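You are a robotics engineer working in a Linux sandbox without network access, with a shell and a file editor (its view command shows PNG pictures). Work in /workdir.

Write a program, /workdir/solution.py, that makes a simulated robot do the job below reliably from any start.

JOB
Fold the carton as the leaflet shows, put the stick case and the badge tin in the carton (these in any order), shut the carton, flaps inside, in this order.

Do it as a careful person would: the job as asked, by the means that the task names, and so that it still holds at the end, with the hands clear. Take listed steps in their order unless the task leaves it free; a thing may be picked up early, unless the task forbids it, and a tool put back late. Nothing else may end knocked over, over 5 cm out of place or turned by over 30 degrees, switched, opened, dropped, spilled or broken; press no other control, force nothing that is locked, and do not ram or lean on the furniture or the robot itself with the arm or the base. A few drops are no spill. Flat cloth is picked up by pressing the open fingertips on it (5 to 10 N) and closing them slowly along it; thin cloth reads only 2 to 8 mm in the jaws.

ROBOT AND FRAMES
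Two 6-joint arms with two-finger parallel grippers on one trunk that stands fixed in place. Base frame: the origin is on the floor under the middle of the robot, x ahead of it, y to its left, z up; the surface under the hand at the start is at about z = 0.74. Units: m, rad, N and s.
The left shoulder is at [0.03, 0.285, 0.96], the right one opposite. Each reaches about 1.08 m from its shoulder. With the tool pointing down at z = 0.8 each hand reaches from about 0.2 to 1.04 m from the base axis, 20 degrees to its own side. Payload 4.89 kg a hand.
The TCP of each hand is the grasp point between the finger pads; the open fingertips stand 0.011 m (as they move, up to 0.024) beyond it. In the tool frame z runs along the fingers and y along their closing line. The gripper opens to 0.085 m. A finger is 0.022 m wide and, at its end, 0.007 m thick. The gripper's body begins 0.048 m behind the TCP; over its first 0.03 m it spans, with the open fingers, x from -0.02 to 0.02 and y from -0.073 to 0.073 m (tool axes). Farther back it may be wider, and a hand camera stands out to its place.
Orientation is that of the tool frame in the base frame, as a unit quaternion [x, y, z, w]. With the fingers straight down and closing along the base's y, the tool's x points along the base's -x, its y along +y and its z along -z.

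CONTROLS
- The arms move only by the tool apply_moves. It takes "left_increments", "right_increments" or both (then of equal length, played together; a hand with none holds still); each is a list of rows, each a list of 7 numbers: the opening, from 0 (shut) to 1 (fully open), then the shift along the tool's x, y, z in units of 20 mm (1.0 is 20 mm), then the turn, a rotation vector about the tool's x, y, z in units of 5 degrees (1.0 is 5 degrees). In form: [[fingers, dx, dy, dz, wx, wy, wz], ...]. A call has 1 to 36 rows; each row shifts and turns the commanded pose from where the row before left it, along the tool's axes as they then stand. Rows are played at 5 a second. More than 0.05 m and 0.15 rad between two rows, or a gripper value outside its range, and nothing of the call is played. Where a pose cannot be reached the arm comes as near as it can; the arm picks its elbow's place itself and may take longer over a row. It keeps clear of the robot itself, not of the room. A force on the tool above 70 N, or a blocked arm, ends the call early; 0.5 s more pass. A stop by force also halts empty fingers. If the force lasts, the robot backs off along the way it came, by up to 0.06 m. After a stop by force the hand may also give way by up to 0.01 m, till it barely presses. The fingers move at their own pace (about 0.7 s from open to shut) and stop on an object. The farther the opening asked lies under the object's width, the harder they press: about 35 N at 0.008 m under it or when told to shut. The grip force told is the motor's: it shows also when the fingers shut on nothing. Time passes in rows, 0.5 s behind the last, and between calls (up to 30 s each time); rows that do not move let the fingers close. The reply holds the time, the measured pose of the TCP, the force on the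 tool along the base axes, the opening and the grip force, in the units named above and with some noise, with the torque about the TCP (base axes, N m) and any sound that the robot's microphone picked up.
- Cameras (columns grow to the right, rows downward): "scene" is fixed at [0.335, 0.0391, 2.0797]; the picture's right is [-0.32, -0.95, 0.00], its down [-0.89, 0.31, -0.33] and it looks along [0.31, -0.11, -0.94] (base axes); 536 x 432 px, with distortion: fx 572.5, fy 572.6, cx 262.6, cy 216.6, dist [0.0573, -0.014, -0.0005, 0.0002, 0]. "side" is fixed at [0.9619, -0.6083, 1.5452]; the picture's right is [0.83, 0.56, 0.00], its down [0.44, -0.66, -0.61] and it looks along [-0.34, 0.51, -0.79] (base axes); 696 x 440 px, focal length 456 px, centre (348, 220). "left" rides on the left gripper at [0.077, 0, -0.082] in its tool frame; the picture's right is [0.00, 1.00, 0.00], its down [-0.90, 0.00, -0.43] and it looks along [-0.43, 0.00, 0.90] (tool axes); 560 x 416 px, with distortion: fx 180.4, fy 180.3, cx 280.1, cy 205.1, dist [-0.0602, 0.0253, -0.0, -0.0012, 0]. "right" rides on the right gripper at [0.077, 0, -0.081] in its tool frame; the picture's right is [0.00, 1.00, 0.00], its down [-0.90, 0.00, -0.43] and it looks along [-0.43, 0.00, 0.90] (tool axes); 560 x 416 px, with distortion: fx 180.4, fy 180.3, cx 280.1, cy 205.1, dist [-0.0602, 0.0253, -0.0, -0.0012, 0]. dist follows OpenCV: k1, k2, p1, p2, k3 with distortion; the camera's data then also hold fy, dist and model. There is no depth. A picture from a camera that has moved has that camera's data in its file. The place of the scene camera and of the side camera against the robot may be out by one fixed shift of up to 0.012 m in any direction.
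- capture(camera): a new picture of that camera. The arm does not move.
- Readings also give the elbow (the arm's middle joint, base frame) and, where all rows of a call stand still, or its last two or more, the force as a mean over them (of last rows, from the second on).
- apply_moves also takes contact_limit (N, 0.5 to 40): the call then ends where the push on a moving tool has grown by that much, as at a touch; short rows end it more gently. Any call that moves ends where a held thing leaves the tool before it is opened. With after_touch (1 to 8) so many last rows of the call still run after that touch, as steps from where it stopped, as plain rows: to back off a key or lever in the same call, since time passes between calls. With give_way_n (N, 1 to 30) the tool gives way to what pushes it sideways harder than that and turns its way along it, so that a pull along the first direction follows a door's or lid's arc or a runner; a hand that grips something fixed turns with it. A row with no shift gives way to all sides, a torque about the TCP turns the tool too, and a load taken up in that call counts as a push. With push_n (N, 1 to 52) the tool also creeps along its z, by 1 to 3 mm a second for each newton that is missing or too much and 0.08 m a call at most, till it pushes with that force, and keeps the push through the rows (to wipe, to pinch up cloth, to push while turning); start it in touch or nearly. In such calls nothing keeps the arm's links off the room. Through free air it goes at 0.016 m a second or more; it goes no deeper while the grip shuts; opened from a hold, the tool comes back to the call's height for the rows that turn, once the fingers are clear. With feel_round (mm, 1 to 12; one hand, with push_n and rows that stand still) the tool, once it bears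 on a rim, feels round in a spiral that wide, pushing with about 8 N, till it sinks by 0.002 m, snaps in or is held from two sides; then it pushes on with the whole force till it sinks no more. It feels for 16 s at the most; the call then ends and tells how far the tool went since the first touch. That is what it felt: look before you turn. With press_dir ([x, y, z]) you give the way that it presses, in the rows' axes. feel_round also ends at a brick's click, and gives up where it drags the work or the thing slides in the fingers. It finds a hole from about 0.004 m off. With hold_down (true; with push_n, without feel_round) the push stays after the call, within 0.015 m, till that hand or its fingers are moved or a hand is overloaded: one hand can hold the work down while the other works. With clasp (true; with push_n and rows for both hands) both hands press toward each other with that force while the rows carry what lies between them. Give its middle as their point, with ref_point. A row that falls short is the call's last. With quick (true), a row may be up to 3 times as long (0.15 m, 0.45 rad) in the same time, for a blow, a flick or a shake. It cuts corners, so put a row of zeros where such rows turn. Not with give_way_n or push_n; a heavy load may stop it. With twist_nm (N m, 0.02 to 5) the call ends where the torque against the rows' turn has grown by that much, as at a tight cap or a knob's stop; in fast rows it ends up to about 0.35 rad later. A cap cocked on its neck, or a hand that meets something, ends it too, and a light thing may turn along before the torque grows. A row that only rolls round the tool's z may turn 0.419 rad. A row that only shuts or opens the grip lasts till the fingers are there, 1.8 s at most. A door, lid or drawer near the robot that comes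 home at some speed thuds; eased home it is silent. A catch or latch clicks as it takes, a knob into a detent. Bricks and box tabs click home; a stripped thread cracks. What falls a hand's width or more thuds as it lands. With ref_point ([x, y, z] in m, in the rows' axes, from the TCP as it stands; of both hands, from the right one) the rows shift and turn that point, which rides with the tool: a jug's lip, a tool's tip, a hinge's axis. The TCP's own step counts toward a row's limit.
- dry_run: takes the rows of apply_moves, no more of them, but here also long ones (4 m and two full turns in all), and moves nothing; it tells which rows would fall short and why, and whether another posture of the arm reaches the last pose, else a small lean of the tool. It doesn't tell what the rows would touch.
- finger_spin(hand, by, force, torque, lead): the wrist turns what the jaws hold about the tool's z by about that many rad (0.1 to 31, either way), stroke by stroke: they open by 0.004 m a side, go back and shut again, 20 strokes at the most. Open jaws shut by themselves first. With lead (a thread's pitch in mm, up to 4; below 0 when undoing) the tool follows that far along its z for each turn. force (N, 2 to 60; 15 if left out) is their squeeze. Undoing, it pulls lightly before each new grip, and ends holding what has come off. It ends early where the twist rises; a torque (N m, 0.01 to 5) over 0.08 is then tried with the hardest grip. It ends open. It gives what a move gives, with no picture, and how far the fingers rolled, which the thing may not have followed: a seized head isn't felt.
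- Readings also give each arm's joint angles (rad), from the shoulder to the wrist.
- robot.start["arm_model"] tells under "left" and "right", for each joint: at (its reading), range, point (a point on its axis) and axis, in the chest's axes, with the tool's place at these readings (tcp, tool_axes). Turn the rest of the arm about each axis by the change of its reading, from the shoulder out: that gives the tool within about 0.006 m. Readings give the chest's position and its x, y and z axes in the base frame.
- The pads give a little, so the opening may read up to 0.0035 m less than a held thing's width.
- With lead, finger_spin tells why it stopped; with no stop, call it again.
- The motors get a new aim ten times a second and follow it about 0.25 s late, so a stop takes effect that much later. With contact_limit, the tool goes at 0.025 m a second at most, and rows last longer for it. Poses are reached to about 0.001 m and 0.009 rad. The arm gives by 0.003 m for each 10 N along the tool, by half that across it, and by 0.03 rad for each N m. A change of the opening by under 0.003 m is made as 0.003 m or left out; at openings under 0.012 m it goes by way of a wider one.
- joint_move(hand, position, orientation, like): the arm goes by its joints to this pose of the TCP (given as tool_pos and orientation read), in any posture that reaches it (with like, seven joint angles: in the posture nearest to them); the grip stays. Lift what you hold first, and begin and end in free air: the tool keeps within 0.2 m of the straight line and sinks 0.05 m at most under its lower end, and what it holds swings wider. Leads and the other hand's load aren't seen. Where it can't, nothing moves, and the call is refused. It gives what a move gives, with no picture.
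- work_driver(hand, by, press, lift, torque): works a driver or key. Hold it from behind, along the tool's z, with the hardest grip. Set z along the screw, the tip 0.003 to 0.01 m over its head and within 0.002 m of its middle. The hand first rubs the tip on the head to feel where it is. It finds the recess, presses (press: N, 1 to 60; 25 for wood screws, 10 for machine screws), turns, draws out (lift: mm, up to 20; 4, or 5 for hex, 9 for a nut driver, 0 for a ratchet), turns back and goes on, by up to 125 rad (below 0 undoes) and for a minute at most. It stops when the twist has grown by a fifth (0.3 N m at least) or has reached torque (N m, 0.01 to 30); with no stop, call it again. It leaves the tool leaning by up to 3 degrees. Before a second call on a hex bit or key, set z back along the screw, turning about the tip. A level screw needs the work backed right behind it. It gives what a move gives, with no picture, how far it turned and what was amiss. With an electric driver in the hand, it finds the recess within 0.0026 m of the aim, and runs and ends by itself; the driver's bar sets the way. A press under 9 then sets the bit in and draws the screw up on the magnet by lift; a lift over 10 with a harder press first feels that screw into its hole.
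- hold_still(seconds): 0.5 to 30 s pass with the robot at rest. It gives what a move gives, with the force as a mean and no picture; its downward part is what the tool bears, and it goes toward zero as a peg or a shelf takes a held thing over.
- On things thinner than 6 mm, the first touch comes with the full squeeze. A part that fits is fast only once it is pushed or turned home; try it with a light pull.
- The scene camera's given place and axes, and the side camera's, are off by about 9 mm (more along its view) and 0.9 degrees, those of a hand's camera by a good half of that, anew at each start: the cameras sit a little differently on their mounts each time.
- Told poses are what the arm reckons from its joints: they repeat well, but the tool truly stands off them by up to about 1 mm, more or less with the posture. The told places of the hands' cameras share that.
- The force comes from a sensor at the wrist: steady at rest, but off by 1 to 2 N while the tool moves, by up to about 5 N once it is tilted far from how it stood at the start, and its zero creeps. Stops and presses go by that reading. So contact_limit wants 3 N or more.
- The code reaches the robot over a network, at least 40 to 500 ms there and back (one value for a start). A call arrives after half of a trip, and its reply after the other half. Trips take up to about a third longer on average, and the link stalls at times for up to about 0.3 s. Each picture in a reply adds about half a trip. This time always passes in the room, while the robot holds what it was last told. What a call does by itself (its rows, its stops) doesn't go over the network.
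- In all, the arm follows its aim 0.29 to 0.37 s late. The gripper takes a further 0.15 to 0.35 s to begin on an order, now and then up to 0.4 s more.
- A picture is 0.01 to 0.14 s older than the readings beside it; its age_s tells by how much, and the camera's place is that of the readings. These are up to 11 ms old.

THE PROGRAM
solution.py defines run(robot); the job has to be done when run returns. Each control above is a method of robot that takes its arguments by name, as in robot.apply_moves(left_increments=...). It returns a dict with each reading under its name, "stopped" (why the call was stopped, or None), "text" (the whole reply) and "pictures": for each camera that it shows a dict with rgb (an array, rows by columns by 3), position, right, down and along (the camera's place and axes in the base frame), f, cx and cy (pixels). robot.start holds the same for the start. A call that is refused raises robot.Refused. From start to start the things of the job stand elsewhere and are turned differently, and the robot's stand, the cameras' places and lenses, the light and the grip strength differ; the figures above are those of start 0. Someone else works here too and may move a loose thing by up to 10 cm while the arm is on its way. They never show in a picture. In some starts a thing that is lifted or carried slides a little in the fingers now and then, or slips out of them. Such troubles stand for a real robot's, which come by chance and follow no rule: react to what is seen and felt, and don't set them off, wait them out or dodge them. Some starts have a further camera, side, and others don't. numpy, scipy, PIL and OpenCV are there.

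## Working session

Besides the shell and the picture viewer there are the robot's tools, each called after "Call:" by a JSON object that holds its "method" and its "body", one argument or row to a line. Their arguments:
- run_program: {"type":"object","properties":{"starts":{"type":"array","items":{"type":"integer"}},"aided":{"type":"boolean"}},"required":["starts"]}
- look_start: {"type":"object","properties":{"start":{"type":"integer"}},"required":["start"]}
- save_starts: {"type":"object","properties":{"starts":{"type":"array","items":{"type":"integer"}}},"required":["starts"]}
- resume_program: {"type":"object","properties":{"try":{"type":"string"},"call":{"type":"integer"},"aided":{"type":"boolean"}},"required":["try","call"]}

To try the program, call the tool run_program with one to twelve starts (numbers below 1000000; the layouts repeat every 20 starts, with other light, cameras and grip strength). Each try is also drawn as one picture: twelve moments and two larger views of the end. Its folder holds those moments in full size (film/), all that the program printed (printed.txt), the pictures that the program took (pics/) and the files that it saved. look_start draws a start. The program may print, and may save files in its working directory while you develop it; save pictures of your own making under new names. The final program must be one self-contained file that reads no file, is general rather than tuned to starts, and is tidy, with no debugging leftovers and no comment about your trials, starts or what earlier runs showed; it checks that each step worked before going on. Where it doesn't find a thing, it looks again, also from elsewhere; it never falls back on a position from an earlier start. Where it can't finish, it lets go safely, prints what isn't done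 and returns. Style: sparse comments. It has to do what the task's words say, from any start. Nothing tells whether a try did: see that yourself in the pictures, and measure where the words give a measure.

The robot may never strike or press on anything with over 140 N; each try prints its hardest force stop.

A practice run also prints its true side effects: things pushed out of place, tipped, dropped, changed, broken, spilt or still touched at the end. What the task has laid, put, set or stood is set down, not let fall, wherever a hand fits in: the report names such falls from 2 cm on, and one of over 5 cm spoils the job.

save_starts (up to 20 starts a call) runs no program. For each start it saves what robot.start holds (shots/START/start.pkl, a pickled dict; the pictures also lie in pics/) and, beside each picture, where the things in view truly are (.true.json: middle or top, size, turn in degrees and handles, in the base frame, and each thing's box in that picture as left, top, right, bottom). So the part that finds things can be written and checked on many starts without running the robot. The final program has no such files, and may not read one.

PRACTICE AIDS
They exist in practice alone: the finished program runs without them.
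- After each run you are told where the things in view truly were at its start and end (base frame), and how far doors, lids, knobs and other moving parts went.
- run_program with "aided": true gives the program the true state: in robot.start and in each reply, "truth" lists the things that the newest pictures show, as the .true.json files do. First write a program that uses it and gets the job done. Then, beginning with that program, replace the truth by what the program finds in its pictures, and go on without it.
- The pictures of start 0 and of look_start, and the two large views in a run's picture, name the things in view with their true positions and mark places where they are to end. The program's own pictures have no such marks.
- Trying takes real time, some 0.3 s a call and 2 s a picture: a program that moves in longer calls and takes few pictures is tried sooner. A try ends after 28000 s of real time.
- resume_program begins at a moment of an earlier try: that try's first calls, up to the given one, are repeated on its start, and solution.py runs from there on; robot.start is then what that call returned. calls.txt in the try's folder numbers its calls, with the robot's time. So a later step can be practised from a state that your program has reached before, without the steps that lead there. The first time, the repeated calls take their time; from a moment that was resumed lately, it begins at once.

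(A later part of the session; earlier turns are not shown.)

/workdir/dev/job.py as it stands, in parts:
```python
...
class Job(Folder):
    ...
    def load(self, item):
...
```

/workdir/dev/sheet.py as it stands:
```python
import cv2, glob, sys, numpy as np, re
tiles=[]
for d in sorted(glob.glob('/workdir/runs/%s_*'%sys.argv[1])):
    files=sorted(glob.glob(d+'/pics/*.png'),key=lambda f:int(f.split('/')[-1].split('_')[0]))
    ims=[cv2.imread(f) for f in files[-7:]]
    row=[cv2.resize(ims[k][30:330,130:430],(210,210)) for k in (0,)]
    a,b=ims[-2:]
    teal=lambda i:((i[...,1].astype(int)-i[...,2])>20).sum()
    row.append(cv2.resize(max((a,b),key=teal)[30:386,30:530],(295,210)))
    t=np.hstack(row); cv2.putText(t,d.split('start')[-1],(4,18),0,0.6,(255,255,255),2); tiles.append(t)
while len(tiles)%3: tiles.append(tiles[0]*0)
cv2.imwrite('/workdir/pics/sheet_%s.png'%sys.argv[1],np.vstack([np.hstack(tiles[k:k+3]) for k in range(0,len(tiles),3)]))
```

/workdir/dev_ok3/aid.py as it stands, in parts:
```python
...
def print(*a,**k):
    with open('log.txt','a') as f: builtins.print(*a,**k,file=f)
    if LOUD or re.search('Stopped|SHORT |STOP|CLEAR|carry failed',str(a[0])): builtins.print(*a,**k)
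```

Call:
{"method": "run_program", "body": {
  "starts": [510,511,512,513,514,515,516,517,518,519],
  "aided": false
}}

```text
start 510: the program ran to its end; ended at 955 s after 363 calls; force stops 0; side effects: none; picture: runs/074_start510/film.png
truly, at the start (base frame, m): carton middle [0.742, -0.12, 0.741], turned -6.0 degrees; stick case middle [0.76, -0.418, 0.748], turned -161.0 degrees; carton inside top [0.743, -0.118, 0.743], turned -6.0 degrees; badge tin middle [0.789, 0.318, 0.748], turned 174.0 degrees; carton inner wall middle [0.726, -0.274, 0.741], turned to 0.0 degrees (shut 90.0, open 0.0); carton wall top middle [0.729, -0.247, 0.741], turned to -0.0 degrees (shut 90.0, open 0.0); carton front wall middle [0.732, -0.22, 0.741], turned to -0.0 degrees (shut 90.0, open 0.0); carton left front ear middle [0.627, -0.21, 0.741], turned to -0.0 degrees (shut 90.0, open 0.0); carton right front ear middle [0.836, -0.233, 0.741], turned to -0.0 degrees (shut 90.0, open 0.0); carton left side middle [0.637, -0.108, 0.741], turned to -0.0 degrees (shut 90.0, open 0.0); carton right side middle [0.848, -0.131, 0.741], turned to -0.0 degrees (shut 90.0, open 0.0); carton left lid wing middle [0.669, 0.089, 0.741], turned to 0.0 degrees (shut 90.0, open 0.0); carton left back ear middle [0.648, -0.009, 0.741], turned to 0.0 degrees (shut 90.0, open 0.0); carton lid flap middle [0.774, 0.166, 0.741], turned to 0.0 degrees (shut 90.0, open 0.0); carton back wall middle [0.753, -0.019, 0.741], turned to -0.0 degrees (shut 90.0, open 0.0); carton lid middle [0.764, 0.076, 0.741], turned to 0.0 degrees (shut 90.0, open 0.0)
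truly, at the end (base frame, m): carton middle [0.714, -0.012, 0.741], turned 0.0 degrees; stick case middle [0.692, -0.013, 0.751], turned -89.0 degrees; carton inside top [0.714, -0.01, 0.743], turned 0.0 degrees; badge tin middle [0.75, -0.008, 0.751], turned 171.0 degrees; carton wall top middle [0.714, -0.085, 0.79], turned to 88.4 degrees (shut 90.0, open 0.0); carton front wall middle [0.714, -0.089, 0.766], turned to 89.4 degrees (shut 90.0, open 0.0); carton inner wall middle [0.714, -0.082, 0.766], turned to 90.8 degrees (shut 90.0, open 0.0); carton left front ear middle [0.662, -0.085, 0.766], turned to 89.6 degrees (shut 90.0, open 0.0); carton lid flap middle [0.714, -0.077, 0.764], turned to 84.8 degrees (shut 90.0, open 0.0); carton right front ear middle [0.767, -0.085, 0.766], turned to 89.6 degrees (shut 90.0, open 0.0); carton lid middle [0.714, -0.005, 0.787], turned to 94.8 degrees (shut 90.0, open 0.0); carton left side middle [0.632, -0.012, 0.766], turned to 89.6 degrees (shut 90.0, open 0.0); carton left lid wing middle [0.637, -0.007, 0.768], turned to 89.2 degrees (shut 90.0, open 0.0); carton right lid wing middle [0.789, -0.007, 0.768], turned to 95.4 degrees (shut 90.0, open 0.0); carton right side middle [0.796, -0.012, 0.766], turned to 89.6 degrees (shut 90.0, open 0.0); carton left back ear middle [0.659, 0.061, 0.766], turned to 89.4 degrees (shut 90.0, open 0.0)
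truly, parts that move: carton inner wall turns from 90 (shut) to 0 (open) degrees: 0 at the start, 0 to 120.8 on the way, 90.8 at the end; carton wall top turns from 90 (shut) to 0 (open) degrees: -0 at the start, -0.2 to 92.1 on the way, 88.4 at the end; carton front wall turns from 90 (shut) to 0 (open) degrees: -0 at the start, -0 to 92.1 on the way, 89.4 at the end; carton left front ear turns from 90 (shut) to 0 (open) degrees: -0 at the start, -28.2 to 136.6 on the way, 89.6 at the end; carton right front ear turns from 90 (shut) to 0 (open) degrees: -0 at the start, -26.4 to 138 on the way, 89.6 at the end; carton left side turns from 90 (shut) to 0 (open) degrees: -0 at the start, -0 to 146.8 on the way, 89.6 at the end; carton right side turns from 90 (shut) to 0 (open) degrees: -0 at the start, -0 to 145.6 on the way, 89.6 at the end; carton left lid wing turns from 90 (shut) to 0 (open) degrees: 0 at the start, 0 to 160.6 on the way, 89.2 at the end

start 511: the program ran to its end; ended at 778 s after 351 calls; force stops 0; side effects: none; picture: runs/074_start511/film.png
truly, at the start (base frame, m): carton middle [0.735, -0.037, 0.741], turned -7.0 degrees; stick case middle [0.765, -0.315, 0.748], turned -65.0 degrees; carton inside top [0.735, -0.035, 0.743], turned -7.0 degrees; badge tin middle [0.627, 0.274, 0.748], turned -135.0 degrees; carton left lid wing middle [0.666, 0.173, 0.741], turned to 0.0 degrees (shut 90.0, open 0.0); carton left back ear middle [0.643, 0.076, 0.741], turned to 0.0 degrees (shut 90.0, open 0.0); carton left front ear middle [0.617, -0.125, 0.741], turned to -0.0 degrees (shut 90.0, open 0.0); carton left side middle [0.63, -0.023, 0.741], turned to -0.0 degrees (shut 90.0, open 0.0); carton inner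 wall middle [0.715, -0.191, 0.741], turned to 0.0 degrees (shut 90.0, open 0.0); carton lid middle [0.76, 0.158, 0.741], turned to 0.0 degrees (shut 90.0, open 0.0); carton wall top middle [0.718, -0.164, 0.741], turned to -0.0 degrees (shut 90.0, open 0.0); carton back wall middle [0.748, 0.063, 0.741], turned to -0.0 degrees (shut 90.0, open 0.0); carton lid flap middle [0.772, 0.248, 0.741], turned to 0.0 degrees (shut 90.0, open 0.0); carton front wall middle [0.722, -0.137, 0.741], turned to -0.0 degrees (shut 90.0, open 0.0); carton right front ear middle [0.826, -0.152, 0.741], turned to -0.0 degrees (shut 90.0, open 0.0); carton right lid wing middle [0.855, 0.149, 0.741], turned to 0.0 degrees (shut 90.0, open 0.0)
truly, at the end (base frame, m): carton middle [0.717, -0.023, 0.741], turned -1.0 degrees; stick case middle [0.693, -0.016, 0.751], turned -91.0 degrees; carton inside top [0.717, -0.021, 0.743], turned -1.0 degrees; badge tin middle [0.754, -0.02, 0.751], turned -137.0 degrees; carton wall top middle [0.716, -0.097, 0.79], turned to 88.2 degrees (shut 90.0, open 0.0); carton front wall middle [0.716, -0.1, 0.766], turned to 89.4 degrees (shut 90.0, open 0.0); carton inner wall middle [0.716, -0.093, 0.766], turned to 91.0 degrees (shut 90.0, open 0.0); carton left front ear middle [0.664, -0.096, 0.766], turned to 89.6 degrees (shut 90.0, open 0.0); carton lid flap middle [0.716, -0.088, 0.764], turned to 84.8 degrees (shut 90.0, open 0.0); carton right front ear middle [0.768, -0.097, 0.766], turned to 89.6 degrees (shut 90.0, open 0.0); carton lid middle [0.717, -0.016, 0.787], turned to 94.8 degrees (shut 90.0, open 0.0); carton left side middle [0.635, -0.022, 0.766], turned to 89.7 degrees (shut 90.0, open 0.0); carton left lid wing middle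 [0.64, -0.018, 0.768], turned to 90.3 degrees (shut 90.0, open 0.0); carton right lid wing middle [0.792, -0.019, 0.768], turned to 94.8 degrees (shut 90.0, open 0.0); carton right side middle [0.798, -0.024, 0.766], turned to 89.6 degrees (shut 90.0, open 0.0); carton left back ear middle [0.663, 0.051, 0.766], turned to 89.4 degrees (shut 90.0, open 0.0)
truly, parts that move: carton left lid wing turns from 90 (shut) to 0 (open) degrees: 0 at the start, 0 to 161.4 on the way, 90.3 at the end; carton left back ear turns from 90 (shut) to 0 (open) degrees: 0 at the start, -27.9 to 136.7 on the way, 89.4 at the end; carton left front ear turns from 90 (shut) to 0 (open) degrees: -0 at the start, -27.9 to 137.2 on the way, 89.6 at the end; carton left side turns from 90 (shut) to 0 (open) degrees: -0 at the start, -0 to 146.5 on the way, 89.7 at the end; carton inner wall turns from 90 (shut) to 0 (open) degrees: 0 at the start, 0 to 121.2 on the way, 91 at the end; carton lid turns from 90 (shut) to 0 (open) degrees: 0 at the start, -9.5 to 94.8 on the way, 94.8 at the end; carton wall top turns from 90 (shut) to 0 (open) degrees: -0 at the start, -0 to 91.4 on the way, 88.2 at the end; carton back wall turns from 90 (shut) to 0 (open) degrees: -0 at the start, -1.1 to 90.6 on the way, 87.5 at the end

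start 512: the program ran to its end; ended at 796 s after 341 calls; force stops 0; side effects: none; picture: runs/074_start512/film.png
truly, at the start (base frame, m): carton middle [0.646, -0.072, 0.741], turned 163.0 degrees; stick case middle [0.676, -0.483, 0.748], turned -156.0 degrees; carton inside top [0.646, -0.074, 0.743], turned 163.0 degrees; badge tin middle [0.548, 0.313, 0.748], turned -172.0 degrees; carton lid flap middle [0.563, -0.347, 0.741], turned to 0.0 degrees (shut 90.0, open 0.0); carton lid middle [0.589, -0.26, 0.741], turned to 0.0 degrees (shut 90.0, open 0.0); carton right front ear middle [0.575, 0.056, 0.741], turned to -0.0 degrees (shut 90.0, open 0.0); carton left lid wing middle [0.679, -0.291, 0.741], turned to 0.0 degrees (shut 90.0, open 0.0); carton inner wall middle [0.691, 0.076, 0.741], turned to 0.0 degrees (shut 90.0, open 0.0); carton wall top middle [0.683, 0.05, 0.741], turned to -0.0 degrees (shut 90.0, open 0.0); carton right lid wing middle [0.497, -0.235, 0.741], turned to 0.0 degrees (shut 90.0, open 0.0); carton front wall middle [0.675, 0.024, 0.741], turned to -0.0 degrees (shut 90.0, open 0.0); carton back wall middle [0.617, -0.169, 0.741], turned to -0.0 degrees (shut 90.0, open 0.0); carton left back ear middle [0.718, -0.199, 0.741], turned to 0.0 degrees (shut 90.0, open 0.0); carton right side middle [0.545, -0.042, 0.741], turned to -0.0 degrees (shut 90.0, open 0.0); carton right back ear middle [0.516, -0.138, 0.741], turned to 0.0 degrees (shut 90.0, open 0.0)
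truly, at the end (base frame, m): carton middle [0.559, 0.075, 0.741], turned -178.0 degrees; stick case middle [0.533, 0.073, 0.751], turned 92.0 degrees; carton inside top [0.559, 0.073, 0.743], turned -178.0 degrees; badge tin middle [0.594, 0.071, 0.751], turned -169.0 degrees; carton wall top middle [0.557, 0.148, 0.79], turned to 89.2 degrees (shut 90.0, open 0.0); carton front wall middle [0.557, 0.152, 0.766], turned to 89.4 degrees (shut 90.0, open 0.0); carton inner wall middle [0.557, 0.144, 0.766], turned to 90.0 degrees (shut 90.0, open 0.0); carton lid flap middle [0.557, 0.14, 0.764], turned to 84.8 degrees (shut 90.0, open 0.0); carton left front ear middle [0.609, 0.15, 0.766], turned to 89.6 degrees (shut 90.0, open 0.0); carton right front ear middle [0.504, 0.147, 0.766], turned to 89.6 degrees (shut 90.0, open 0.0); carton lid middle [0.559, 0.068, 0.786], turned to 94.9 degrees (shut 90.0, open 0.0); carton left lid wing middle [0.634, 0.072, 0.768], turned to 94.2 degrees (shut 90.0, open 0.0); carton left side middle [0.64, 0.077, 0.766], turned to 89.6 degrees (shut 90.0, open 0.0); carton right side middle [0.477, 0.072, 0.766], turned to 89.6 degrees (shut 90.0, open 0.0); carton right lid wing middle [0.482, 0.068, 0.768], turned to 89.7 degrees (shut 90.0, open 0.0); carton back wall middle [0.561, -0.003, 0.766], turned to 87.5 degrees (shut 90.0, open 0.0)
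truly, parts that move: carton lid flap turns from 90 (shut) to 0 (open) degrees: 0 at the start, 0 to 101.4 on the way, 84.8 at the end; carton lid turns from 90 (shut) to 0 (open) degrees: 0 at the start, -9.8 to 94.9 on the way, 94.9 at the end; carton right front ear turns from 90 (shut) to 0 (open) degrees: -0 at the start, -29.5 to 139 on the way, 89.6 at the end; carton left lid wing turns from 90 (shut) to 0 (open) degrees: 0 at the start, 0 to 161.3 on the way, 94.2 at the end; carton inner wall turns from 90 (shut) to 0 (open) degrees: 0 at the start, 0 to 122.7 on the way, 90 at the end; carton wall top turns from 90 (shut) to 0 (open) degrees: -0 at the start, -0.2 to 95.1 on the way, 89.2 at the end; carton right lid wing turns from 90 (shut) to 0 (open) degrees: 0 at the start, 0 to 163.4 on the way, 89.7 at the end; carton front wall turns from 90 (shut) to 0 (open) degrees: -0 at the start, -0 to 92.2 on the way, 89.4 at the end

start 513: the program ran to its end; ended at 907 s after 345 calls; force stops 0; side effects: none; picture: runs/074_start513/film.png
truly, at the start (base frame, m): carton middle [0.793, 0.029, 0.741], turned 13.0 degrees; stick case middle [0.861, -0.277, 0.748], turned 166.0 degrees; carton inside top [0.793, 0.031, 0.743], turned 13.0 degrees; badge tin middle [0.635, 0.366, 0.748], turned -166.0 degrees; carton lid flap middle [0.728, 0.309, 0.741], turned to 0.0 degrees (shut 90.0, open 0.0); carton lid middle [0.749, 0.221, 0.741], turned to 0.0 degrees (shut 90.0, open 0.0); carton left lid wing middle [0.655, 0.202, 0.741], turned to 0.0 degrees (shut 90.0, open 0.0); carton right lid wing middle [0.841, 0.245, 0.741], turned to 0.0 degrees (shut 90.0, open 0.0); carton back wall middle [0.77, 0.128, 0.741],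 turned to -0.0 degrees (shut 90.0, open 0.0); carton left back ear middle [0.668, 0.103, 0.741], turned to 0.0 degrees (shut 90.0, open 0.0); carton left front ear middle [0.714, -0.094, 0.741], turned to -0.0 degrees (shut 90.0, open 0.0); carton right back ear middle [0.873, 0.151, 0.741], turned to 0.0 degrees (shut 90.0, open 0.0); carton inner wall middle [0.829, -0.122, 0.741], turned to 0.0 degrees (shut 90.0, open 0.0); carton wall top middle [0.823, -0.095, 0.741], turned to -0.0 degrees (shut 90.0, open 0.0); carton front wall middle [0.816, -0.069, 0.741], turned to -0.0 degrees (shut 90.0, open 0.0); carton left side middle [0.691, 0.005, 0.741], turned to -0.0 degrees (shut 90.0, open 0.0)
truly, at the end (base frame, m): carton middle [0.655, -0.047, 0.741], turned -1.0 degrees; stick case middle [0.633, -0.043, 0.751], turned 90.0 degrees; carton inside top [0.655, -0.046, 0.743], turned -1.0 degrees; badge tin middle [0.694, -0.044, 0.751], turned -167.0 degrees; carton wall top middle [0.654, -0.121, 0.79], turned to 88.5 degrees (shut 90.0, open 0.0); carton front wall middle [0.654, -0.124, 0.766], turned to 89.4 degrees (shut 90.0, open 0.0); carton inner wall middle [0.654, -0.117, 0.766], turned to 90.6 degrees (shut 90.0, open 0.0); carton lid flap middle [0.654, -0.112, 0.764], turned to 84.8 degrees (shut 90.0, open 0.0); carton left front ear middle [0.602, -0.12, 0.766], turned to 89.6 degrees (shut 90.0, open 0.0); carton right front ear middle [0.707, -0.121, 0.766], turned to 89.6 degrees (shut 90.0, open 0.0); carton lid middle [0.655, -0.04, 0.787], turned to 94.8 degrees (shut 90.0, open 0.0); carton left side middle [0.573, -0.046, 0.766], turned to 89.7 degrees (shut 90.0, open 0.0); carton left lid wing middle [0.578, -0.041, 0.768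], turned to 90.5 degrees (shut 90.0, open 0.0); carton right lid wing middle [0.731, -0.044, 0.768], turned to 95.0 degrees (shut 90.0, open 0.0); carton right side middle [0.737, -0.048, 0.766], turned to 89.6 degrees (shut 90.0, open 0.0); carton back wall middle [0.656, 0.03, 0.766], turned to 87.5 degrees (shut 90.0, open 0.0)
truly, parts that move: carton lid flap turns from 90 (shut) to 0 (open) degrees: 0 at the start, 0 to 102.6 on the way, 84.8 at the end; carton lid turns from 90 (shut) to 0 (open) degrees: 0 at the start, -7.8 to 94.8 on the way, 94.8 at the end; carton left lid wing turns from 90 (shut) to 0 (open) degrees: 0 at the start, 0 to 162.2 on the way, 90.5 at the end; carton right lid wing turns from 90 (shut) to 0 (open) degrees: 0 at the start, 0 to 162.4 on the way, 95 at the end; carton back wall turns from 90 (shut) to 0 (open) degrees: -0 at the start, -1.1 to 90.6 on the way, 87.5 at the end; carton left back ear turns from 90 (shut) to 0 (open) degrees: 0 at the start, -27.9 to 137.9 on the way, 89.5 at the end; carton left front ear turns from 90 (shut) to 0 (open) degrees: -0 at the start, -27.9 to 137 on the way, 89.6 at the end; carton right back ear turns from 90 (shut) to 0 (open) degrees: 0 at the start, -20.5 to 138 on the way, 89.4 at the end

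start 514: the program ran to its end; ended at 886 s after 345 calls; force stops 0; side effects: none; picture: runs/074_start514/film.png
truly, at the start (base frame, m): carton middle [0.645, 0.021, 0.741], turned 18.0 degrees; stick case middle [0.773, -0.354, 0.748], turned 49.0 degrees; carton inside top [0.644, 0.023, 0.743], turned 18.0 degrees; badge tin middle [0.878, 0.277, 0.748], turned -55.0 degrees; carton lid middle [0.585, 0.208, 0.741], turned to 0.0 degrees (shut 90.0, open 0.0); carton right lid wing middle [0.675, 0.24, 0.741], turned to 0.0 degrees (shut 90.0, open 0.0); carton lid flap middle [0.558, 0.295, 0.741], turned to 0.0 degrees (shut 90.0, open 0.0); carton back wall middle [0.614, 0.117, 0.741], turned to -0.0 degrees (shut 90.0, open 0.0); carton right back ear middle [0.715, 0.149, 0.741], turned to 0.0 degrees (shut 90.0, open 0.0); carton left lid wing middle [0.494, 0.182, 0.741], turned to 0.0 degrees (shut 90.0, open 0.0); carton inner wall middle [0.692, -0.127, 0.741], turned to 0.0 degrees (shut 90.0, open 0.0); carton wall top middle [0.683, -0.101, 0.741], turned to -0.0 degrees (shut 90.0, open 0.0); carton left front ear middle [0.575, -0.108, 0.741], turned to -0.0 degrees (shut 90.0, open 0.0); carton front wall middle [0.675, -0.075, 0.741], turned to -0.0 degrees (shut 90.0, open 0.0); carton left back ear middle [0.514, 0.085, 0.741], turned to 0.0 degrees (shut 90.0, open 0.0); carton right side middle [0.745, 0.053, 0.741], turned to -0.0 degrees (shut 90.0, open 0.0)
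truly, at the end (base frame, m): carton middle [0.621, -0.123, 0.741], turned -2.0 degrees; stick case middle [0.597, -0.122, 0.751], turned 88.0 degrees; carton inside top [0.621, -0.121, 0.743], turned -2.0 degrees; badge tin middle [0.658, -0.12, 0.751], turned -59.0 degrees; carton wall top middle [0.619, -0.196, 0.79], turned to 88.0 degrees (shut 90.0, open 0.0); carton front wall middle [0.619, -0.199, 0.766], turned to 89.4 degrees (shut 90.0, open 0.0); carton inner wall middle [0.619, -0.192, 0.766], turned to 91.2 degrees (shut 90.0, open 0.0); carton left front ear middle [0.567, -0.194, 0.766], turned to 89.6 degrees (shut 90.0, open 0.0); carton lid flap middle [0.619, -0.188, 0.764], turned to 84.9 degrees (shut 90.0, open 0.0); carton right front ear middle [0.672, -0.198, 0.766], turned to 89.6 degrees (shut 90.0, open 0.0); carton lid middle [0.622, -0.115, 0.787], turned to 94.8 degrees (shut 90.0, open 0.0); carton left side middle [0.54, -0.12, 0.766], turned to 89.6 degrees (shut 90.0, open 0.0); carton left lid wing middle [0.544, -0.115, 0.768], turned to 89.4 degrees (shut 90.0, open 0.0); carton right lid wing middle [0.697, -0.12, 0.768], turned to 95.6 degrees (shut 90.0, open 0.0); carton right side middle [0.703, -0.125, 0.766], turned to 89.6 degrees (shut 90.0, open 0.0); carton left back ear middle [0.569, -0.047, 0.766], turned to 89.5 degrees (shut 90.0, open 0.0)
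truly, parts that move: carton lid turns from 90 (shut) to 0 (open) degrees: 0 at the start, -10.2 to 94.8 on the way, 94.8 at the end; carton right lid wing turns from 90 (shut) to 0 (open) degrees: 0 at the start, 0 to 163.6 on the way, 95.6 at the end; carton lid flap turns from 90 (shut) to 0 (open) degrees: 0 at the start, -0.1 to 105.1 on the way, 84.9 at the end; carton back wall turns from 90 (shut) to 0 (open) degrees: -0 at the start, -1.2 to 90.6 on the way, 87.5 at the end; carton right back ear turns from 90 (shut) to 0 (open) degrees: 0 at the start, -24.7 to 138.6 on the way, 89.5 at the end; carton left lid wing turns from 90 (shut) to 0 (open) degrees: 0 at the start, 0 to 161.4 on the way, 89.4 at the end; carton inner wall turns from 90 (shut) to 0 (open) degrees: 0 at the start, 0 to 121.2 on the way, 91.2 at the end; carton wall top turns from 90 (shut) to 0 (open) degrees: -0 at the start, -0.1 to 93 on the way, 88 at the end

start 515: the program ran to its end; ended at 784 s after 335 calls; force stops 0; side effects: none; picture: runs/074_start515/film.png
truly, at the start (base frame, m): carton middle [0.618, -0.019, 0.741], turned 154.0 degrees; stick case middle [0.638, -0.415, 0.748], turned 58.0 degrees; carton inside top [0.617, -0.02, 0.743], turned 154.0 degrees; badge tin middle [0.814, 0.258, 0.748], turned -71.0 degrees; carton left lid wing middle [0.617, -0.24, 0.741], turned to 0.0 degrees (shut 90.0, open 0.0); carton left back ear middle [0.669, -0.155, 0.741], turned to 0.0 degrees (shut 90.0, open 0.0); carton lid middle [0.533, -0.196, 0.741], turned to -0.0 degrees (shut 90.0, open 0.0); carton lid flap middle [0.494, -0.278, 0.741], turned to 0.0 degrees (shut 90.0, open 0.0); carton back wall middle [0.574, -0.11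, 0.741], turned to -0.0 degrees (shut 90.0, open 0.0); carton left side middle [0.713, -0.065, 0.741], turned to -0.0 degrees (shut 90.0, open 0.0); carton right lid wing middle [0.446, -0.158, 0.741], turned to 0.0 degrees (shut 90.0, open 0.0); carton right back ear middle [0.479, -0.064, 0.741], turned to 0.0 degrees (shut 90.0, open 0.0); carton left front ear middle [0.757, 0.028, 0.741], turned to -0.0 degrees (shut 90.0, open 0.0); carton right side middle [0.522, 0.027, 0.741], turned to 0.0 degrees (shut 90.0, open 0.0); carton front wall middle [0.661, 0.072, 0.741], turned to -0.0 degrees (shut 90.0, open 0.0); leaflet middle [0.991, -0.048, 0.873], turned -72.0 degrees
truly, at the end (base frame, m): carton middle [0.615, 0.05, 0.741], turned 178.0 degrees; stick case middle [0.592, 0.045, 0.751], turned 88.0 degrees; carton inside top [0.615, 0.049, 0.743], turned 178.0 degrees; badge tin middle [0.649, 0.048, 0.751], turned -74.0 degrees; carton wall top middle [0.617, 0.124, 0.79], turned to 88.8 degrees (shut 90.0, open 0.0); carton front wall middle [0.617, 0.127, 0.766], turned to 89.4 degrees (shut 90.0, open 0.0); carton inner wall middle [0.617, 0.12, 0.766], turned to 90.3 degrees (shut 90.0, open 0.0); carton right front ear middle [0.565, 0.126, 0.766], turned to 89.6 degrees (shut 90.0, open 0.0); carton lid flap middle [0.617, 0.116, 0.767], turned to 85.9 degrees (shut 90.0, open 0.0); carton left front ear middle [0.67, 0.122, 0.766], turned to 89.6 degrees (shut 90.0, open 0.0); carton lid middle [0.615, 0.043, 0.788], turned to 93.7 degrees (shut 90.0, open 0.0); carton right lid wing middle [0.538, 0.049, 0.77], turned to 89.8 degrees (shut 90.0, open 0.0); carton right side middle [0.533, 0.053, 0.766], turned to 89.4 degrees (shut 90.0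, open 0.0); carton left lid wing middle [0.69, 0.044, 0.77], turned to 94.3 degrees (shut 90.0, open 0.0); carton left side middle [0.697, 0.048, 0.766], turned to 89.4 degrees (shut 90.0, open 0.0); carton right back ear middle [0.558, -0.021, 0.766], turned to 89.4 degrees (shut 90.0, open 0.0)
truly, parts that move: carton left lid wing turns from 90 (shut) to 0 (open) degrees: 0 at the start, 0 to 161.5 on the way, 94.3 at the end; carton left back ear turns from 90 (shut) to 0 (open) degrees: 0 at the start, -27.2 to 138.6 on the way, 89.4 at the end; carton lid turns from 90 (shut) to 0 (open) degrees: -0 at the start, -8.3 to 93.7 on the way, 93.7 at the end; carton lid flap turns from 90 (shut) to 0 (open) degrees: 0 at the start, 0 to 104 on the way, 85.9 at the end; carton back wall turns from 90 (shut) to 0 (open) degrees: -0 at the start, -1.2 to 90.6 on the way, 87.5 at the end; carton left side turns from 90 (shut) to 0 (open) degrees: -0 at the start, -0 to 145.9 on the way, 89.4 at the end; carton right lid wing turns from 90 (shut) to 0 (open) degrees: 0 at the start, 0 to 162 on the way, 89.8 at the end; carton right back ear turns from 90 (shut) to 0 (open) degrees: 0 at the start, -41.4 to 138.8 on the way, 89.4 at the end

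start 516: the program ran to its end; ended at 805 s after 354 calls; force stops 0; side effects: none; picture: runs/074_start516/film.png
truly, at the start (base frame, m): carton middle [0.662, 0.181, 0.741], turned 166.0 degrees; stick case middle [0.777, -0.152, 0.748], turned 92.0 degrees; carton inside top [0.662, 0.18, 0.743], turned 166.0 degrees; badge tin middle [0.692, 0.415, 0.748], turned -18.0 degrees; carton lid flap middle [0.591, -0.097, 0.741], turned to 0.0 degrees (shut 90.0, open 0.0); carton right front ear middle [0.585, 0.307, 0.741], turned to -0.0 degrees (shut 90.0, open 0.0); carton lid middle [0.614, -0.009, 0.741], turned to -0.0 degrees (shut 90.0, open 0.0); carton left lid wing middle [0.705, -0.035, 0.741], turned to 0.0 degrees (shut 90.0, open 0.0); carton right lid wing middle [0.52, 0.012, 0.741], turned to 0.0 degrees (shut 90.0, open 0.0); carton right side middle [0.56, 0.208, 0.741], turned to 0.0 degrees (shut 90.0, open 0.0); carton inner wall middle [0.701, 0.332, 0.741], turned to 0.0 degrees (shut 90.0, open 0.0); carton back wall middle [0.637, 0.084, 0.741], turned to -0.0 degrees (shut 90.0, open 0.0); carton wall top middle [0.694, 0.306, 0.741], turned to -0.0 degrees (shut 90.0, open 0.0); carton front wall middle [0.687, 0.279, 0.741], turned to -0.0 degrees (shut 90.0, open 0.0); carton left back ear middle [0.739, 0.058, 0.741], turned to 0.0 degrees (shut 90.0, open 0.0); carton right back ear middle [0.535, 0.111, 0.741], turned to 0.0 degrees (shut 90.0, open 0.0)
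truly, at the end (base frame, m): carton middle [0.669, 0.147, 0.741], turned 178.0 degrees; stick case middle [0.646, 0.143, 0.751], turned -93.0 degrees; carton inside top [0.669, 0.146, 0.743], turned 178.0 degrees; badge tin middle [0.706, 0.142, 0.751], turned -20.0 degrees; carton wall top middle [0.671, 0.221, 0.79], turned to 89.0 degrees (shut 90.0, open 0.0); carton front wall middle [0.671, 0.224, 0.766], turned to 89.4 degrees (shut 90.0, open 0.0); carton inner wall middle [0.671, 0.217, 0.766], turned to 90.2 degrees (shut 90.0, open 0.0); carton right front ear middle [0.619, 0.222, 0.766], turned to 89.6 degrees (shut 90.0, open 0.0); carton lid flap middle [0.671, 0.212, 0.764], turned to 84.8 degrees (shut 90.0, open 0.0); carton left front ear middle [0.724, 0.219, 0.766], turned to 89.6 degrees (shut 90.0, open 0.0); carton lid middle [0.669, 0.14, 0.786], turned to 94.8 degrees (shut 90.0, open 0.0); carton right side middle [0.587, 0.15, 0.766], turned to 89.7 degrees (shut 90.0, open 0.0); carton right lid wing middle [0.592, 0.145, 0.768], turned to 89.9 degrees (shut 90.0, open 0.0); carton left lid wing middle [0.744, 0.14, 0.768], turned to 94.0 degrees (shut 90.0, open 0.0); carton left side middle [0.75, 0.145, 0.766], turned to 89.7 degrees (shut 90.0, open 0.0); carton right back ear middle [0.612, 0.076, 0.766], turned to 89.4 degrees (shut 90.0, open 0.0)
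truly, parts that move: carton lid flap turns from 90 (shut) to 0 (open) degrees: 0 at the start, 0 to 101.8 on the way, 84.8 at the end; carton right front ear turns from 90 (shut) to 0 (open) degrees: -0 at the start, -32.9 to 138.4 on the way, 89.6 at the end; carton lid turns from 90 (shut) to 0 (open) degrees: -0 at the start, -9.6 to 94.8 on the way, 94.8 at the end; carton left lid wing turns from 90 (shut) to 0 (open) degrees: 0 at the start, 0 to 161.1 on the way, 94 at the end; carton right lid wing turns from 90 (shut) to 0 (open) degrees: 0 at the start, 0 to 162.3 on the way, 89.9 at the end; carton right side turns from 90 (shut) to 0 (open) degrees: 0 at the start, 0 to 147.8 on the way, 89.7 at the end; carton inner wall turns from 90 (shut) to 0 (open) degrees: 0 at the start, 0 to 122.3 on the way, 90.2 at the end; carton back wall turns from 90 (shut) to 0 (open) degrees: -0 at the start, -1.6 to 90.6 on the way, 87.5 at the end

start 517: the program ran to its end; ended at 943 s after 395 calls; force stops 0; side effects: none; picture: runs/074_start517/film.png
truly, at the start (base frame, m): carton middle [0.555, 0.023, 0.741], turned 33.0 degrees; stick case middle [0.642, -0.252, 0.748], turned -11.0 degrees; carton inside top [0.554, 0.025, 0.743], turned 33.0 degrees; badge tin middle [0.526, 0.486, 0.748], turned 107.0 degrees; carton left front ear middle [0.523, -0.12, 0.741], turned to -0.0 degrees (shut 90.0, open 0.0); carton wall top middle [0.626, -0.084, 0.741], turned to -0.0 degrees (shut 90.0, open 0.0); carton inner wall middle [0.641, -0.106, 0.741], turned to 0.0 degrees (shut 90.0, open 0.0); carton front wall middle [0.611, -0.061, 0.741], turned to -0.0 degrees (shut 90.0, open 0.0); carton left side middle [0.467, -0.035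, 0.741], turned to 0.0 degrees (shut 90.0, open 0.0); leaflet middle [0.883, 0.203, 0.873], turned -83.0 degrees; carton right lid wing middle [0.525, 0.242, 0.741], turned to 0.0 degrees (shut 90.0, open 0.0); carton right back ear middle [0.588, 0.165, 0.741], turned to 0.0 degrees (shut 90.0, open 0.0); carton right front ear middle [0.7, -0.004, 0.741], turned to -0.0 degrees (shut 90.0, open 0.0); carton left back ear middle [0.412, 0.049, 0.741], turned to 0.0 degrees (shut 90.0, open 0.0); carton right side middle [0.643, 0.081, 0.741], turned to -0.0 degrees (shut 90.0, open 0.0); carton back wall middle [0.5, 0.107, 0.741], turned to -0.0 degrees (shut 90.0, open 0.0)
truly, at the end (base frame, m): carton middle [0.514, -0.053, 0.741], turned 0.0 degrees; stick case middle [0.491, -0.047, 0.751], turned -90.0 degrees; carton inside top [0.514, -0.052, 0.743], turned 0.0 degrees; badge tin middle [0.553, -0.05, 0.751], turned 106.0 degrees; carton wall top middle [0.514, -0.127, 0.79], turned to 89.4 degrees (shut 90.0, open 0.0); carton front wall middle [0.514, -0.13, 0.766], turned to 89.4 degrees (shut 90.0, open 0.0); carton inner wall middle [0.514, -0.123, 0.766], turned to 89.8 degrees (shut 90.0, open 0.0); carton left front ear middle [0.461, -0.127, 0.766], turned to 89.6 degrees (shut 90.0, open 0.0); carton lid flap middle [0.514, -0.119, 0.764], turned to 84.8 degrees (shut 90.0, open 0.0); carton right front ear middle [0.566, -0.127, 0.766], turned to 89.6 degrees (shut 90.0, open 0.0); carton lid middle [0.514, -0.046, 0.787], turned to 94.8 degrees (shut 90.0, open 0.0); carton left side middle [0.432, -0.053, 0.766], turned to 89.6 degrees (shut 90.0, open 0.0); carton left lid wing middle [0.437, -0.048, 0.768], turned to 90.2 degrees (shut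 90.0, open 0.0); carton right lid wing middle [0.589, -0.049, 0.768], turned to 95.8 degrees (shut 90.0, open 0.0); carton right side middle [0.596, -0.054, 0.766], turned to 89.6 degrees (shut 90.0, open 0.0); carton left back ear middle [0.46, 0.02, 0.766], turned to 89.4 degrees (shut 90.0, open 0.0)
truly, parts that move: carton left front ear turns from 90 (shut) to 0 (open) degrees: -0 at the start, -29.2 to 135.4 on the way, 89.6 at the end; carton wall top turns from 90 (shut) to 0 (open) degrees: -0 at the start, -0.1 to 93.1 on the way, 89.4 at the end; carton inner wall turns from 90 (shut) to 0 (open) degrees: 0 at the start, 0 to 120.2 on the way, 89.8 at the end; carton front wall turns from 90 (shut) to 0 (open) degrees: -0 at the start, -0 to 92.1 on the way, 89.4 at the end; carton left side turns from 90 (shut) to 0 (open) degrees: 0 at the start, 0 to 147 on the way, 89.6 at the end; carton right lid wing turns from 90 (shut) to 0 (open) degrees: 0 at the start, 0 to 164 on the way, 95.8 at the end; carton right back ear turns from 90 (shut) to 0 (open) degrees: 0 at the start, -27.9 to 138.8 on the way, 89.4 at the end; carton right front ear turns from 90 (shut) to 0 (open) degrees: -0 at the start, -27.9 to 138 on the way, 89.6 at the end

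start 518: the program ran to its end; ended at 867 s after 351 calls; force stops 0; side effects: none; picture: runs/074_start518/film.png
truly, at the start (base frame, m): carton middle [0.719, 0.034, 0.741], turned 131.0 degrees; stick case middle [0.735, -0.339, 0.748], turned 140.0 degrees; carton inside top [0.718, 0.033, 0.743], turned 131.0 degrees; badge tin middle [0.841, 0.3, 0.748], turned 81.0 degrees; carton right front ear middle [0.728, 0.181, 0.741], turned to -0.0 degrees (shut 90.0, open 0.0); carton left lid wing middle [0.631, -0.168, 0.741], turned to 0.0 degrees (shut 90.0, open 0.0); carton right side middle [0.65, 0.114, 0.741], turned to 0.0 degrees (shut 90.0, open 0.0); carton lid flap middle [0.502, -0.154, 0.741], turned to 0.0 degrees (shut 90.0, open 0.0); carton wall top middle [0.816, 0.118, 0.741], turned to -0.0 degrees (shut 90.0, open 0.0); carton front wall middle [0.795, 0.1, 0.741], turned to -0.0 degrees (shut 90.0, open 0.0); carton inner wall middle [0.836, 0.135, 0.741], turned to 0.0 degrees (shut 90.0, open 0.0); carton lid middle [0.571, -0.094, 0.741], turned to -0.0 degrees (shut 90.0, open 0.0); carton left back ear middle [0.712, -0.111, 0.741], turned to 0.0 degrees (shut 90.0, open 0.0); carton right back ear middle [0.574, 0.048, 0.741], turned to 0.0 degrees (shut 90.0, open 0.0); carton back wall middle [0.643, -0.032, 0.741], turned to -0.0 degrees (shut 90.0, open 0.0); carton right lid wing middle [0.506, -0.024, 0.741], turned to 0.0 degrees (shut 90.0, open 0.0)
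truly, at the end (base frame, m): carton middle [0.655, 0.073, 0.741], turned 178.0 degrees; stick case middle [0.632, 0.067, 0.751], turned -92.0 degrees; carton inside top [0.655, 0.071, 0.743], turned 178.0 degrees; badge tin middle [0.689, 0.07, 0.751], turned 79.0 degrees; carton wall top middle [0.658, 0.146, 0.79], turned to 88.8 degrees (shut 90.0, open 0.0); carton front wall middle [0.659, 0.15, 0.766], turned to 89.4 degrees (shut 90.0, open 0.0); carton inner wall middle [0.658, 0.142, 0.766], turned to 90.4 degrees (shut 90.0, open 0.0); carton right front ear middle [0.606, 0.148, 0.766], turned to 89.6 degrees (shut 90.0, open 0.0); carton lid flap middle [0.658, 0.138, 0.765], turned to 85.3 degrees (shut 90.0, open 0.0); carton left front ear middle [0.711, 0.144, 0.766], turned to 89.6 degrees (shut 90.0, open 0.0); carton lid middle [0.655, 0.066, 0.787], turned to 94.4 degrees (shut 90.0, open 0.0); carton right side middle [0.574, 0.076, 0.766], turned to 89.5 degrees (shut 90.0, open 0.0); carton right lid wing middle [0.578, 0.071, 0.769], turned to 89.7 degrees (shut 90.0, open 0.0); carton left lid wing middle [0.73, 0.065, 0.769], turned to 95.5 degrees (shut 90.0, open 0.0); carton left side middle [0.737, 0.07, 0.766], turned to 89.5 degrees (shut 90.0, open 0.0); carton right back ear middle [0.598, 0.002, 0.766], turned to 89.4 degrees (shut 90.0, open 0.0)
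truly, parts that move: carton right front ear turns from 90 (shut) to 0 (open) degrees: -0 at the start, -27.9 to 138.5 on the way, 89.6 at the end; carton left lid wing turns from 90 (shut) to 0 (open) degrees: 0 at the start, 0 to 163.5 on the way, 95.5 at the end; carton right side turns from 90 (shut) to 0 (open) degrees: 0 at the start, 0 to 146.4 on the way, 89.5 at the end; carton lid flap turns from 90 (shut) to 0 (open) degrees: 0 at the start, 0 to 100.9 on the way, 85.3 at the end; carton wall top turns from 90 (shut) to 0 (open) degrees: -0 at the start, -0.1 to 92 on the way, 88.8 at the end; carton front wall turns from 90 (shut) to 0 (open) degrees: -0 at the start, -0 to 92.3 on the way, 89.4 at the end; carton inner wall turns from 90 (shut) to 0 (open) degrees: 0 at the start, 0 to 121 on the way, 90.4 at the end; carton lid turns from 90 (shut) to 0 (open) degrees: -0 at the start, -8.8 to 94.4 on the way, 94.4 at the end

start 519: the program ran to its end; ended at 866 s after 378 calls; force stops 0; side effects: none; picture: runs/074_start519/film.png
truly, at the start (base frame, m): carton middle [0.676, -0.133, 0.741], turned 31.0 degrees; stick case middle [0.592, -0.422, 0.748], turned -115.0 degrees; carton inside top [0.675, -0.131, 0.743], turned 31.0 degrees; badge tin middle [0.751, 0.154, 0.748], turned -24.0 degrees; carton right lid wing middle [0.656, 0.087, 0.741], turned to 0.0 degrees (shut 90.0, open 0.0); carton left front ear middle [0.637, -0.275, 0.741], turned to -0.0 degrees (shut 90.0, open 0.0); carton lid flap middle [0.529, 0.114, 0.741], turned to 0.0 degrees (shut 90.0, open 0.0); carton lid middle [0.575, 0.036, 0.741], turned to 0.0 degrees (shut 90.0, open 0.0); carton left side middle [0.585, -0.187, 0.741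], turned to -0.0 degrees (shut 90.0, open 0.0); carton right back ear middle [0.715, 0.007, 0.741], turned to 0.0 degrees (shut 90.0, open 0.0); carton back wall middle [0.624, -0.046, 0.741], turned to -0.0 degrees (shut 90.0, open 0.0); carton left lid wing middle [0.492, -0.01, 0.741], turned to 0.0 degrees (shut 90.0, open 0.0); carton wall top middle [0.741, -0.243, 0.741], turned to -0.0 degrees (shut 90.0, open 0.0); carton front wall middle [0.727, -0.219, 0.741], turned to -0.0 degrees (shut 90.0, open 0.0); carton inner wall middle [0.755, -0.266, 0.741], turned to 0.0 degrees (shut 90.0, open 0.0); carton left back ear middle [0.534, -0.101, 0.741], turned to 0.0 degrees (shut 90.0, open 0.0)
truly, at the end (base frame, m): carton middle [0.621, -0.133, 0.741], turned 0.0 degrees; stick case middle [0.6, -0.133, 0.751], turned -90.0 degrees; carton inside top [0.621, -0.131, 0.743], turned 0.0 degrees; badge tin middle [0.658, -0.13, 0.751], turned -25.0 degrees; carton wall top middle [0.622, -0.207, 0.79], turned to 88.6 degrees (shut 90.0, open 0.0); carton front wall middle [0.622, -0.21, 0.766], turned to 89.4 degrees (shut 90.0, open 0.0); carton inner wall middle [0.622, -0.203, 0.766], turned to 90.5 degrees (shut 90.0, open 0.0); carton left front ear middle [0.569, -0.207, 0.766], turned to 89.6 degrees (shut 90.0, open 0.0); carton lid flap middle [0.622, -0.198, 0.765], turned to 85.3 degrees (shut 90.0, open 0.0); carton right front ear middle [0.674, -0.206, 0.766], turned to 89.6 degrees (shut 90.0, open 0.0); carton lid middle [0.621, -0.126, 0.787], turned to 94.4 degrees (shut 90.0, open 0.0); carton left side middle [0.54, -0.133, 0.766], turned to 89.5 degrees (shut 90.0, open 0.0); carton left lid wing middle [0.544, -0.129, 0.769], turned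 to 90.0 degrees (shut 90.0, open 0.0); carton right lid wing middle [0.698, -0.128, 0.769], turned to 93.0 degrees (shut 90.0, open 0.0); carton right side middle [0.703, -0.133, 0.766], turned to 89.5 degrees (shut 90.0, open 0.0); carton left back ear middle [0.567, -0.06, 0.766], turned to 89.5 degrees (shut 90.0, open 0.0)
truly, parts that move: carton right lid wing turns from 90 (shut) to 0 (open) degrees: 0 at the start, 0 to 159.4 on the way, 93 at the end; carton left front ear turns from 90 (shut) to 0 (open) degrees: -0 at the start, -28.1 to 137.2 on the way, 89.6 at the end; carton lid flap turns from 90 (shut) to 0 (open) degrees: 0 at the start, -0.1 to 101.4 on the way, 85.3 at the end; carton lid turns from 90 (shut) to 0 (open) degrees: 0 at the start, -9.6 to 94.4 on the way, 94.4 at the end; carton left side turns from 90 (shut) to 0 (open) degrees: -0 at the start, -0 to 146.8 on the way, 89.5 at the end; carton right back ear turns from 90 (shut) to 0 (open) degrees: 0 at the start, -27.9 to 137 on the way, 89.7 at the end; carton back wall turns from 90 (shut) to 0 (open) degrees: -0 at the start, -1.2 to 90.6 on the way, 87.5 at the end; carton left lid wing turns from 90 (shut) to 0 (open) degrees: 0 at the start, 0 to 159.3 on the way, 90 at the end
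```

```bash
cd /workdir; python3 dev/sheet.py 074; cat runs/074_*/printed.txt | wc -c; ls runs/074_start517; head -c 600 runs/074_start517/calls.txt; echo; cut -d' ' -f4- runs/07[34]_*/calls.txt | sort | uniq -c | sort -rn | head; cat runs/074_start517/pics/$(ls runs/074_start517/pics | grep json | sed -n 20p) | head -c 700
```

```text
0
calls.txt
film
film.png
pics
printed.txt
solution.py
1 2.3 s apply_moves
2 3.4 s hold_still
3 3.5 s capture
4 3.8 s capture
5 5.7 s apply_moves
6 6.9 s hold_still
7 7.0 s capture
8 7.2 s capture
9 14.0 s apply_moves
10 15.1 s hold_still
11 15.3 s capture
12 15.5 s capture
13 18.6 s apply_moves
14 19.7 s hold_still
15 19.9 s capture
16 21.9 s apply_moves
17 25.1 s apply_moves
18 27.7 s apply_moves
19 31.1 s apply_moves
20 33.3 s apply_moves
21 36.7 s apply_moves
22 39.6 s apply_moves
23 40.7 s hold_still
24 40.9 s capture
25 41.1 s capture
26 44.6 s apply_moves
27 51.2 s apply_moves
28 53.1 s apply_moves
29 54.2 s hold_still
30 54.4 s capture
31 
   4766 apply_moves
   1310 capture
   1083 hold_still
{"position": [0.5266, 0.1156, 0.9429], "right": [-0.9999, 0.0119, 0.0007], "down": [0.011, 0.9032, 0.4292], "along": [0.0045, 0.4291, -0.9032], "f": 180.4, "cx": 280.1, "cy": 205.1, "fy": 180.3, "dist": [-0.0602, 0.0253, -0.0, -0.0012, 0], "model": "radial", "age_s": 0.035}
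```

View /workdir/pics/sheet_074.png

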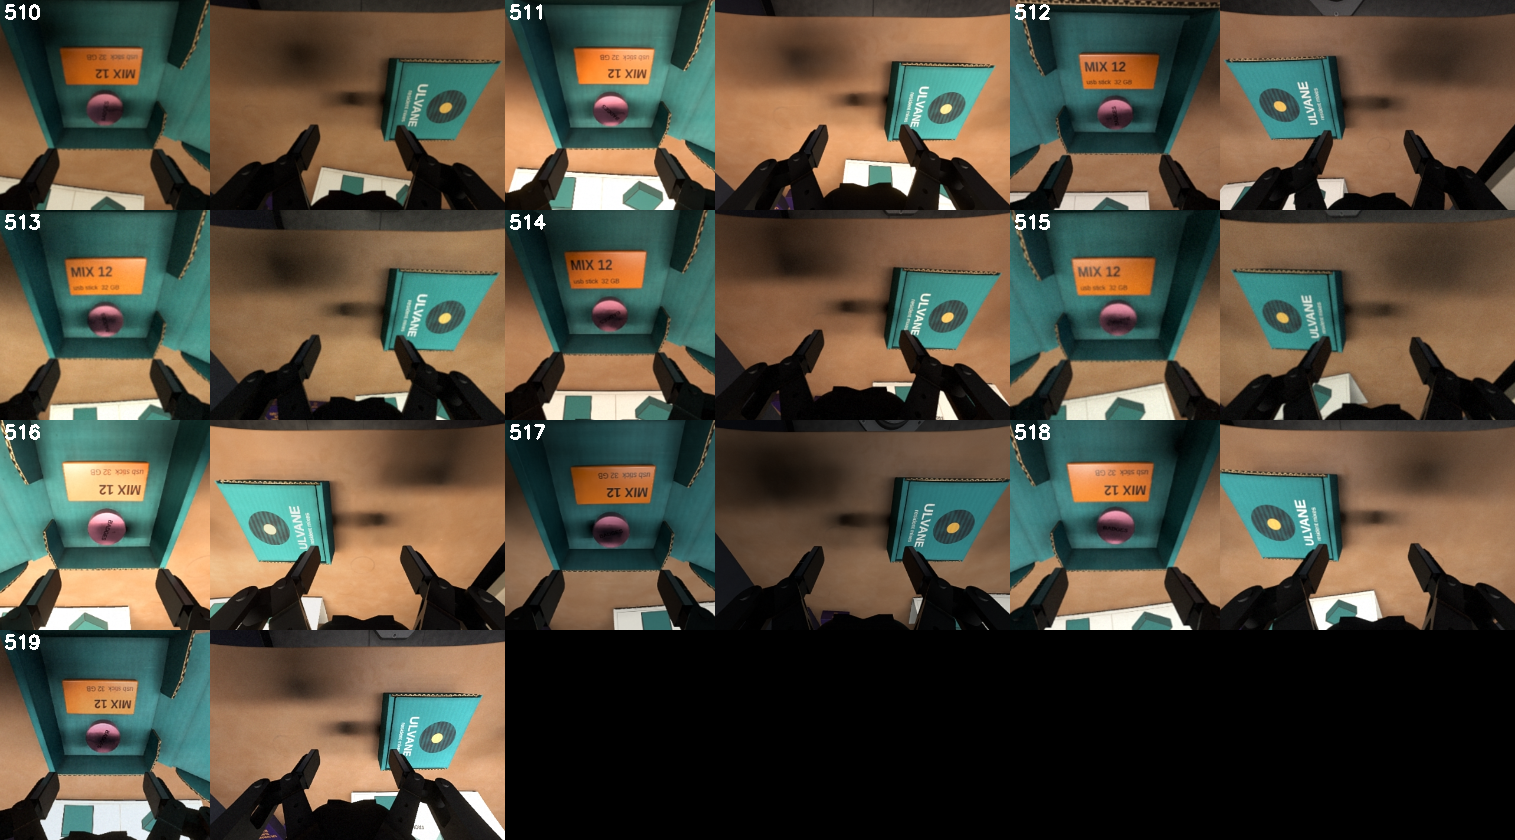

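```bash
cd /workdir; python3 - <<'E'
import glob,json,numpy as np
for d in sorted(glob.glob('runs/07[34]_*')):
    out=[]
    for f in sorted(glob.glob(d+'/pics/*.json'),key=lambda f:int(f.split('/')[-1].split('_')[0])):
        j=json.load(open(f))
        if 'along' not in j or f.split('/')[-1].startswith('000'): continue
        t=np.degrees(np.arccos(-j['along'][2]))
        if abs(t-37.4)<3 or abs(t-13.4)<3:
            a=np.array(j['along']); h=-a[:2]/np.linalg.norm(a[:2]); p=np.array(j['position'][:2])-h*0.095
            out.append('%s(%d,%d)'%(f.split('/')[-1][:-5].replace('_right','r').replace('_left','l'),*(p*1000)))
    print(d[-3:],' '.join(out))
E
```

```text
200 325l(830,284) 359r(746,-415) 369r(636,-95) 376r(818,-119) 386r(696,-97)
201 295l(727,427) 302l(726,427) 305l(741,344) 340r(921,-193) 349r(641,-17) 357r(822,-40) 366r(699,-21)
202 292l(621,468) 326r(609,-320) 339r(593,-215) 349r(536,-17) 356r(715,-41) 365r(596,-19)
203 028r(635,-280) 322l(770,459) 356r(677,-383) 366r(635,-17) 373r(815,-44) 383r(695,-22)
204 018r(775,-270) 309r(727,-470) 344l(863,-3) 353l(689,-11) 361l(804,427) 370l(749,-16)
205 018l(780,242) 305l(633,380) 340r(825,-407) 343r(835,-444) 353r(591,-31) 360r(768,-52) 370r(650,-32)
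206 018r(849,-69) 035l(843,117) 044l(842,114) 047l(794,134) 316l(681,379) 350r(685,-381) 360r(640,-54) 367r(822,-72) 377r(699,-52)
207 018l(771,323) 299l(723,411) 312l(847,169) 347r(686,-438) 356r(691,5) 364r(871,-11) 373r(749,5)
208 018r(583,-210) 300l(704,436) 335r(572,-387) 344r(542,-7) 352r(720,-28) 361r(602,-9)
209 276r(790,-370) 311l(719,60) 320l(541,43) 328l(805,350) 337l(599,42)
510 018l(788,305) 302l(726,441) 337r(764,-426) 346r(690,12) 354r(867,-4) 361r(863,2) 364r(877,-83) 374r(749,16)
511 017l(622,273) 298l(732,443) 333r(765,-317) 343r(692,23) 350r(874,-6) 359r(754,18)
512 285r(679,-487) 320l(716,40) 329l(536,24) 337l(550,315) 346l(598,23)
513 018r(872,-279) 292l(636,367) 326r(670,-385) 336r(632,-14) 343r(811,-40) 353r(691,-16)
514 281l(889,289) 288l(881,278) 292l(863,193) 326r(761,-351) 336r(598,-23) 343r(778,-47) 353r(659,-20)
515 280r(636,-414) 314l(765,27) 324l(591,14) 331l(825,260) 341l(650,16)
516 018r(764,-153) 300r(679,-379) 335l(817,115) 345l(645,104) 352l(696,417) 362l(705,103)
517 018r(644,-251) 345l(525,486) 380r(531,-388) 389r(491,-16) 397r(670,-40) 406r(551,-19)
518 018r(744,-344) 300r(671,-408) 334l(810,56) 344l(630,39) 351l(850,302) 361l(688,42)
519 027l(743,136) 316l(636,380) 351r(591,-422) 358r(594,-418) 361r(540,-353) 371r(599,-115) 378r(778,-135) 387r(658,-114)
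```

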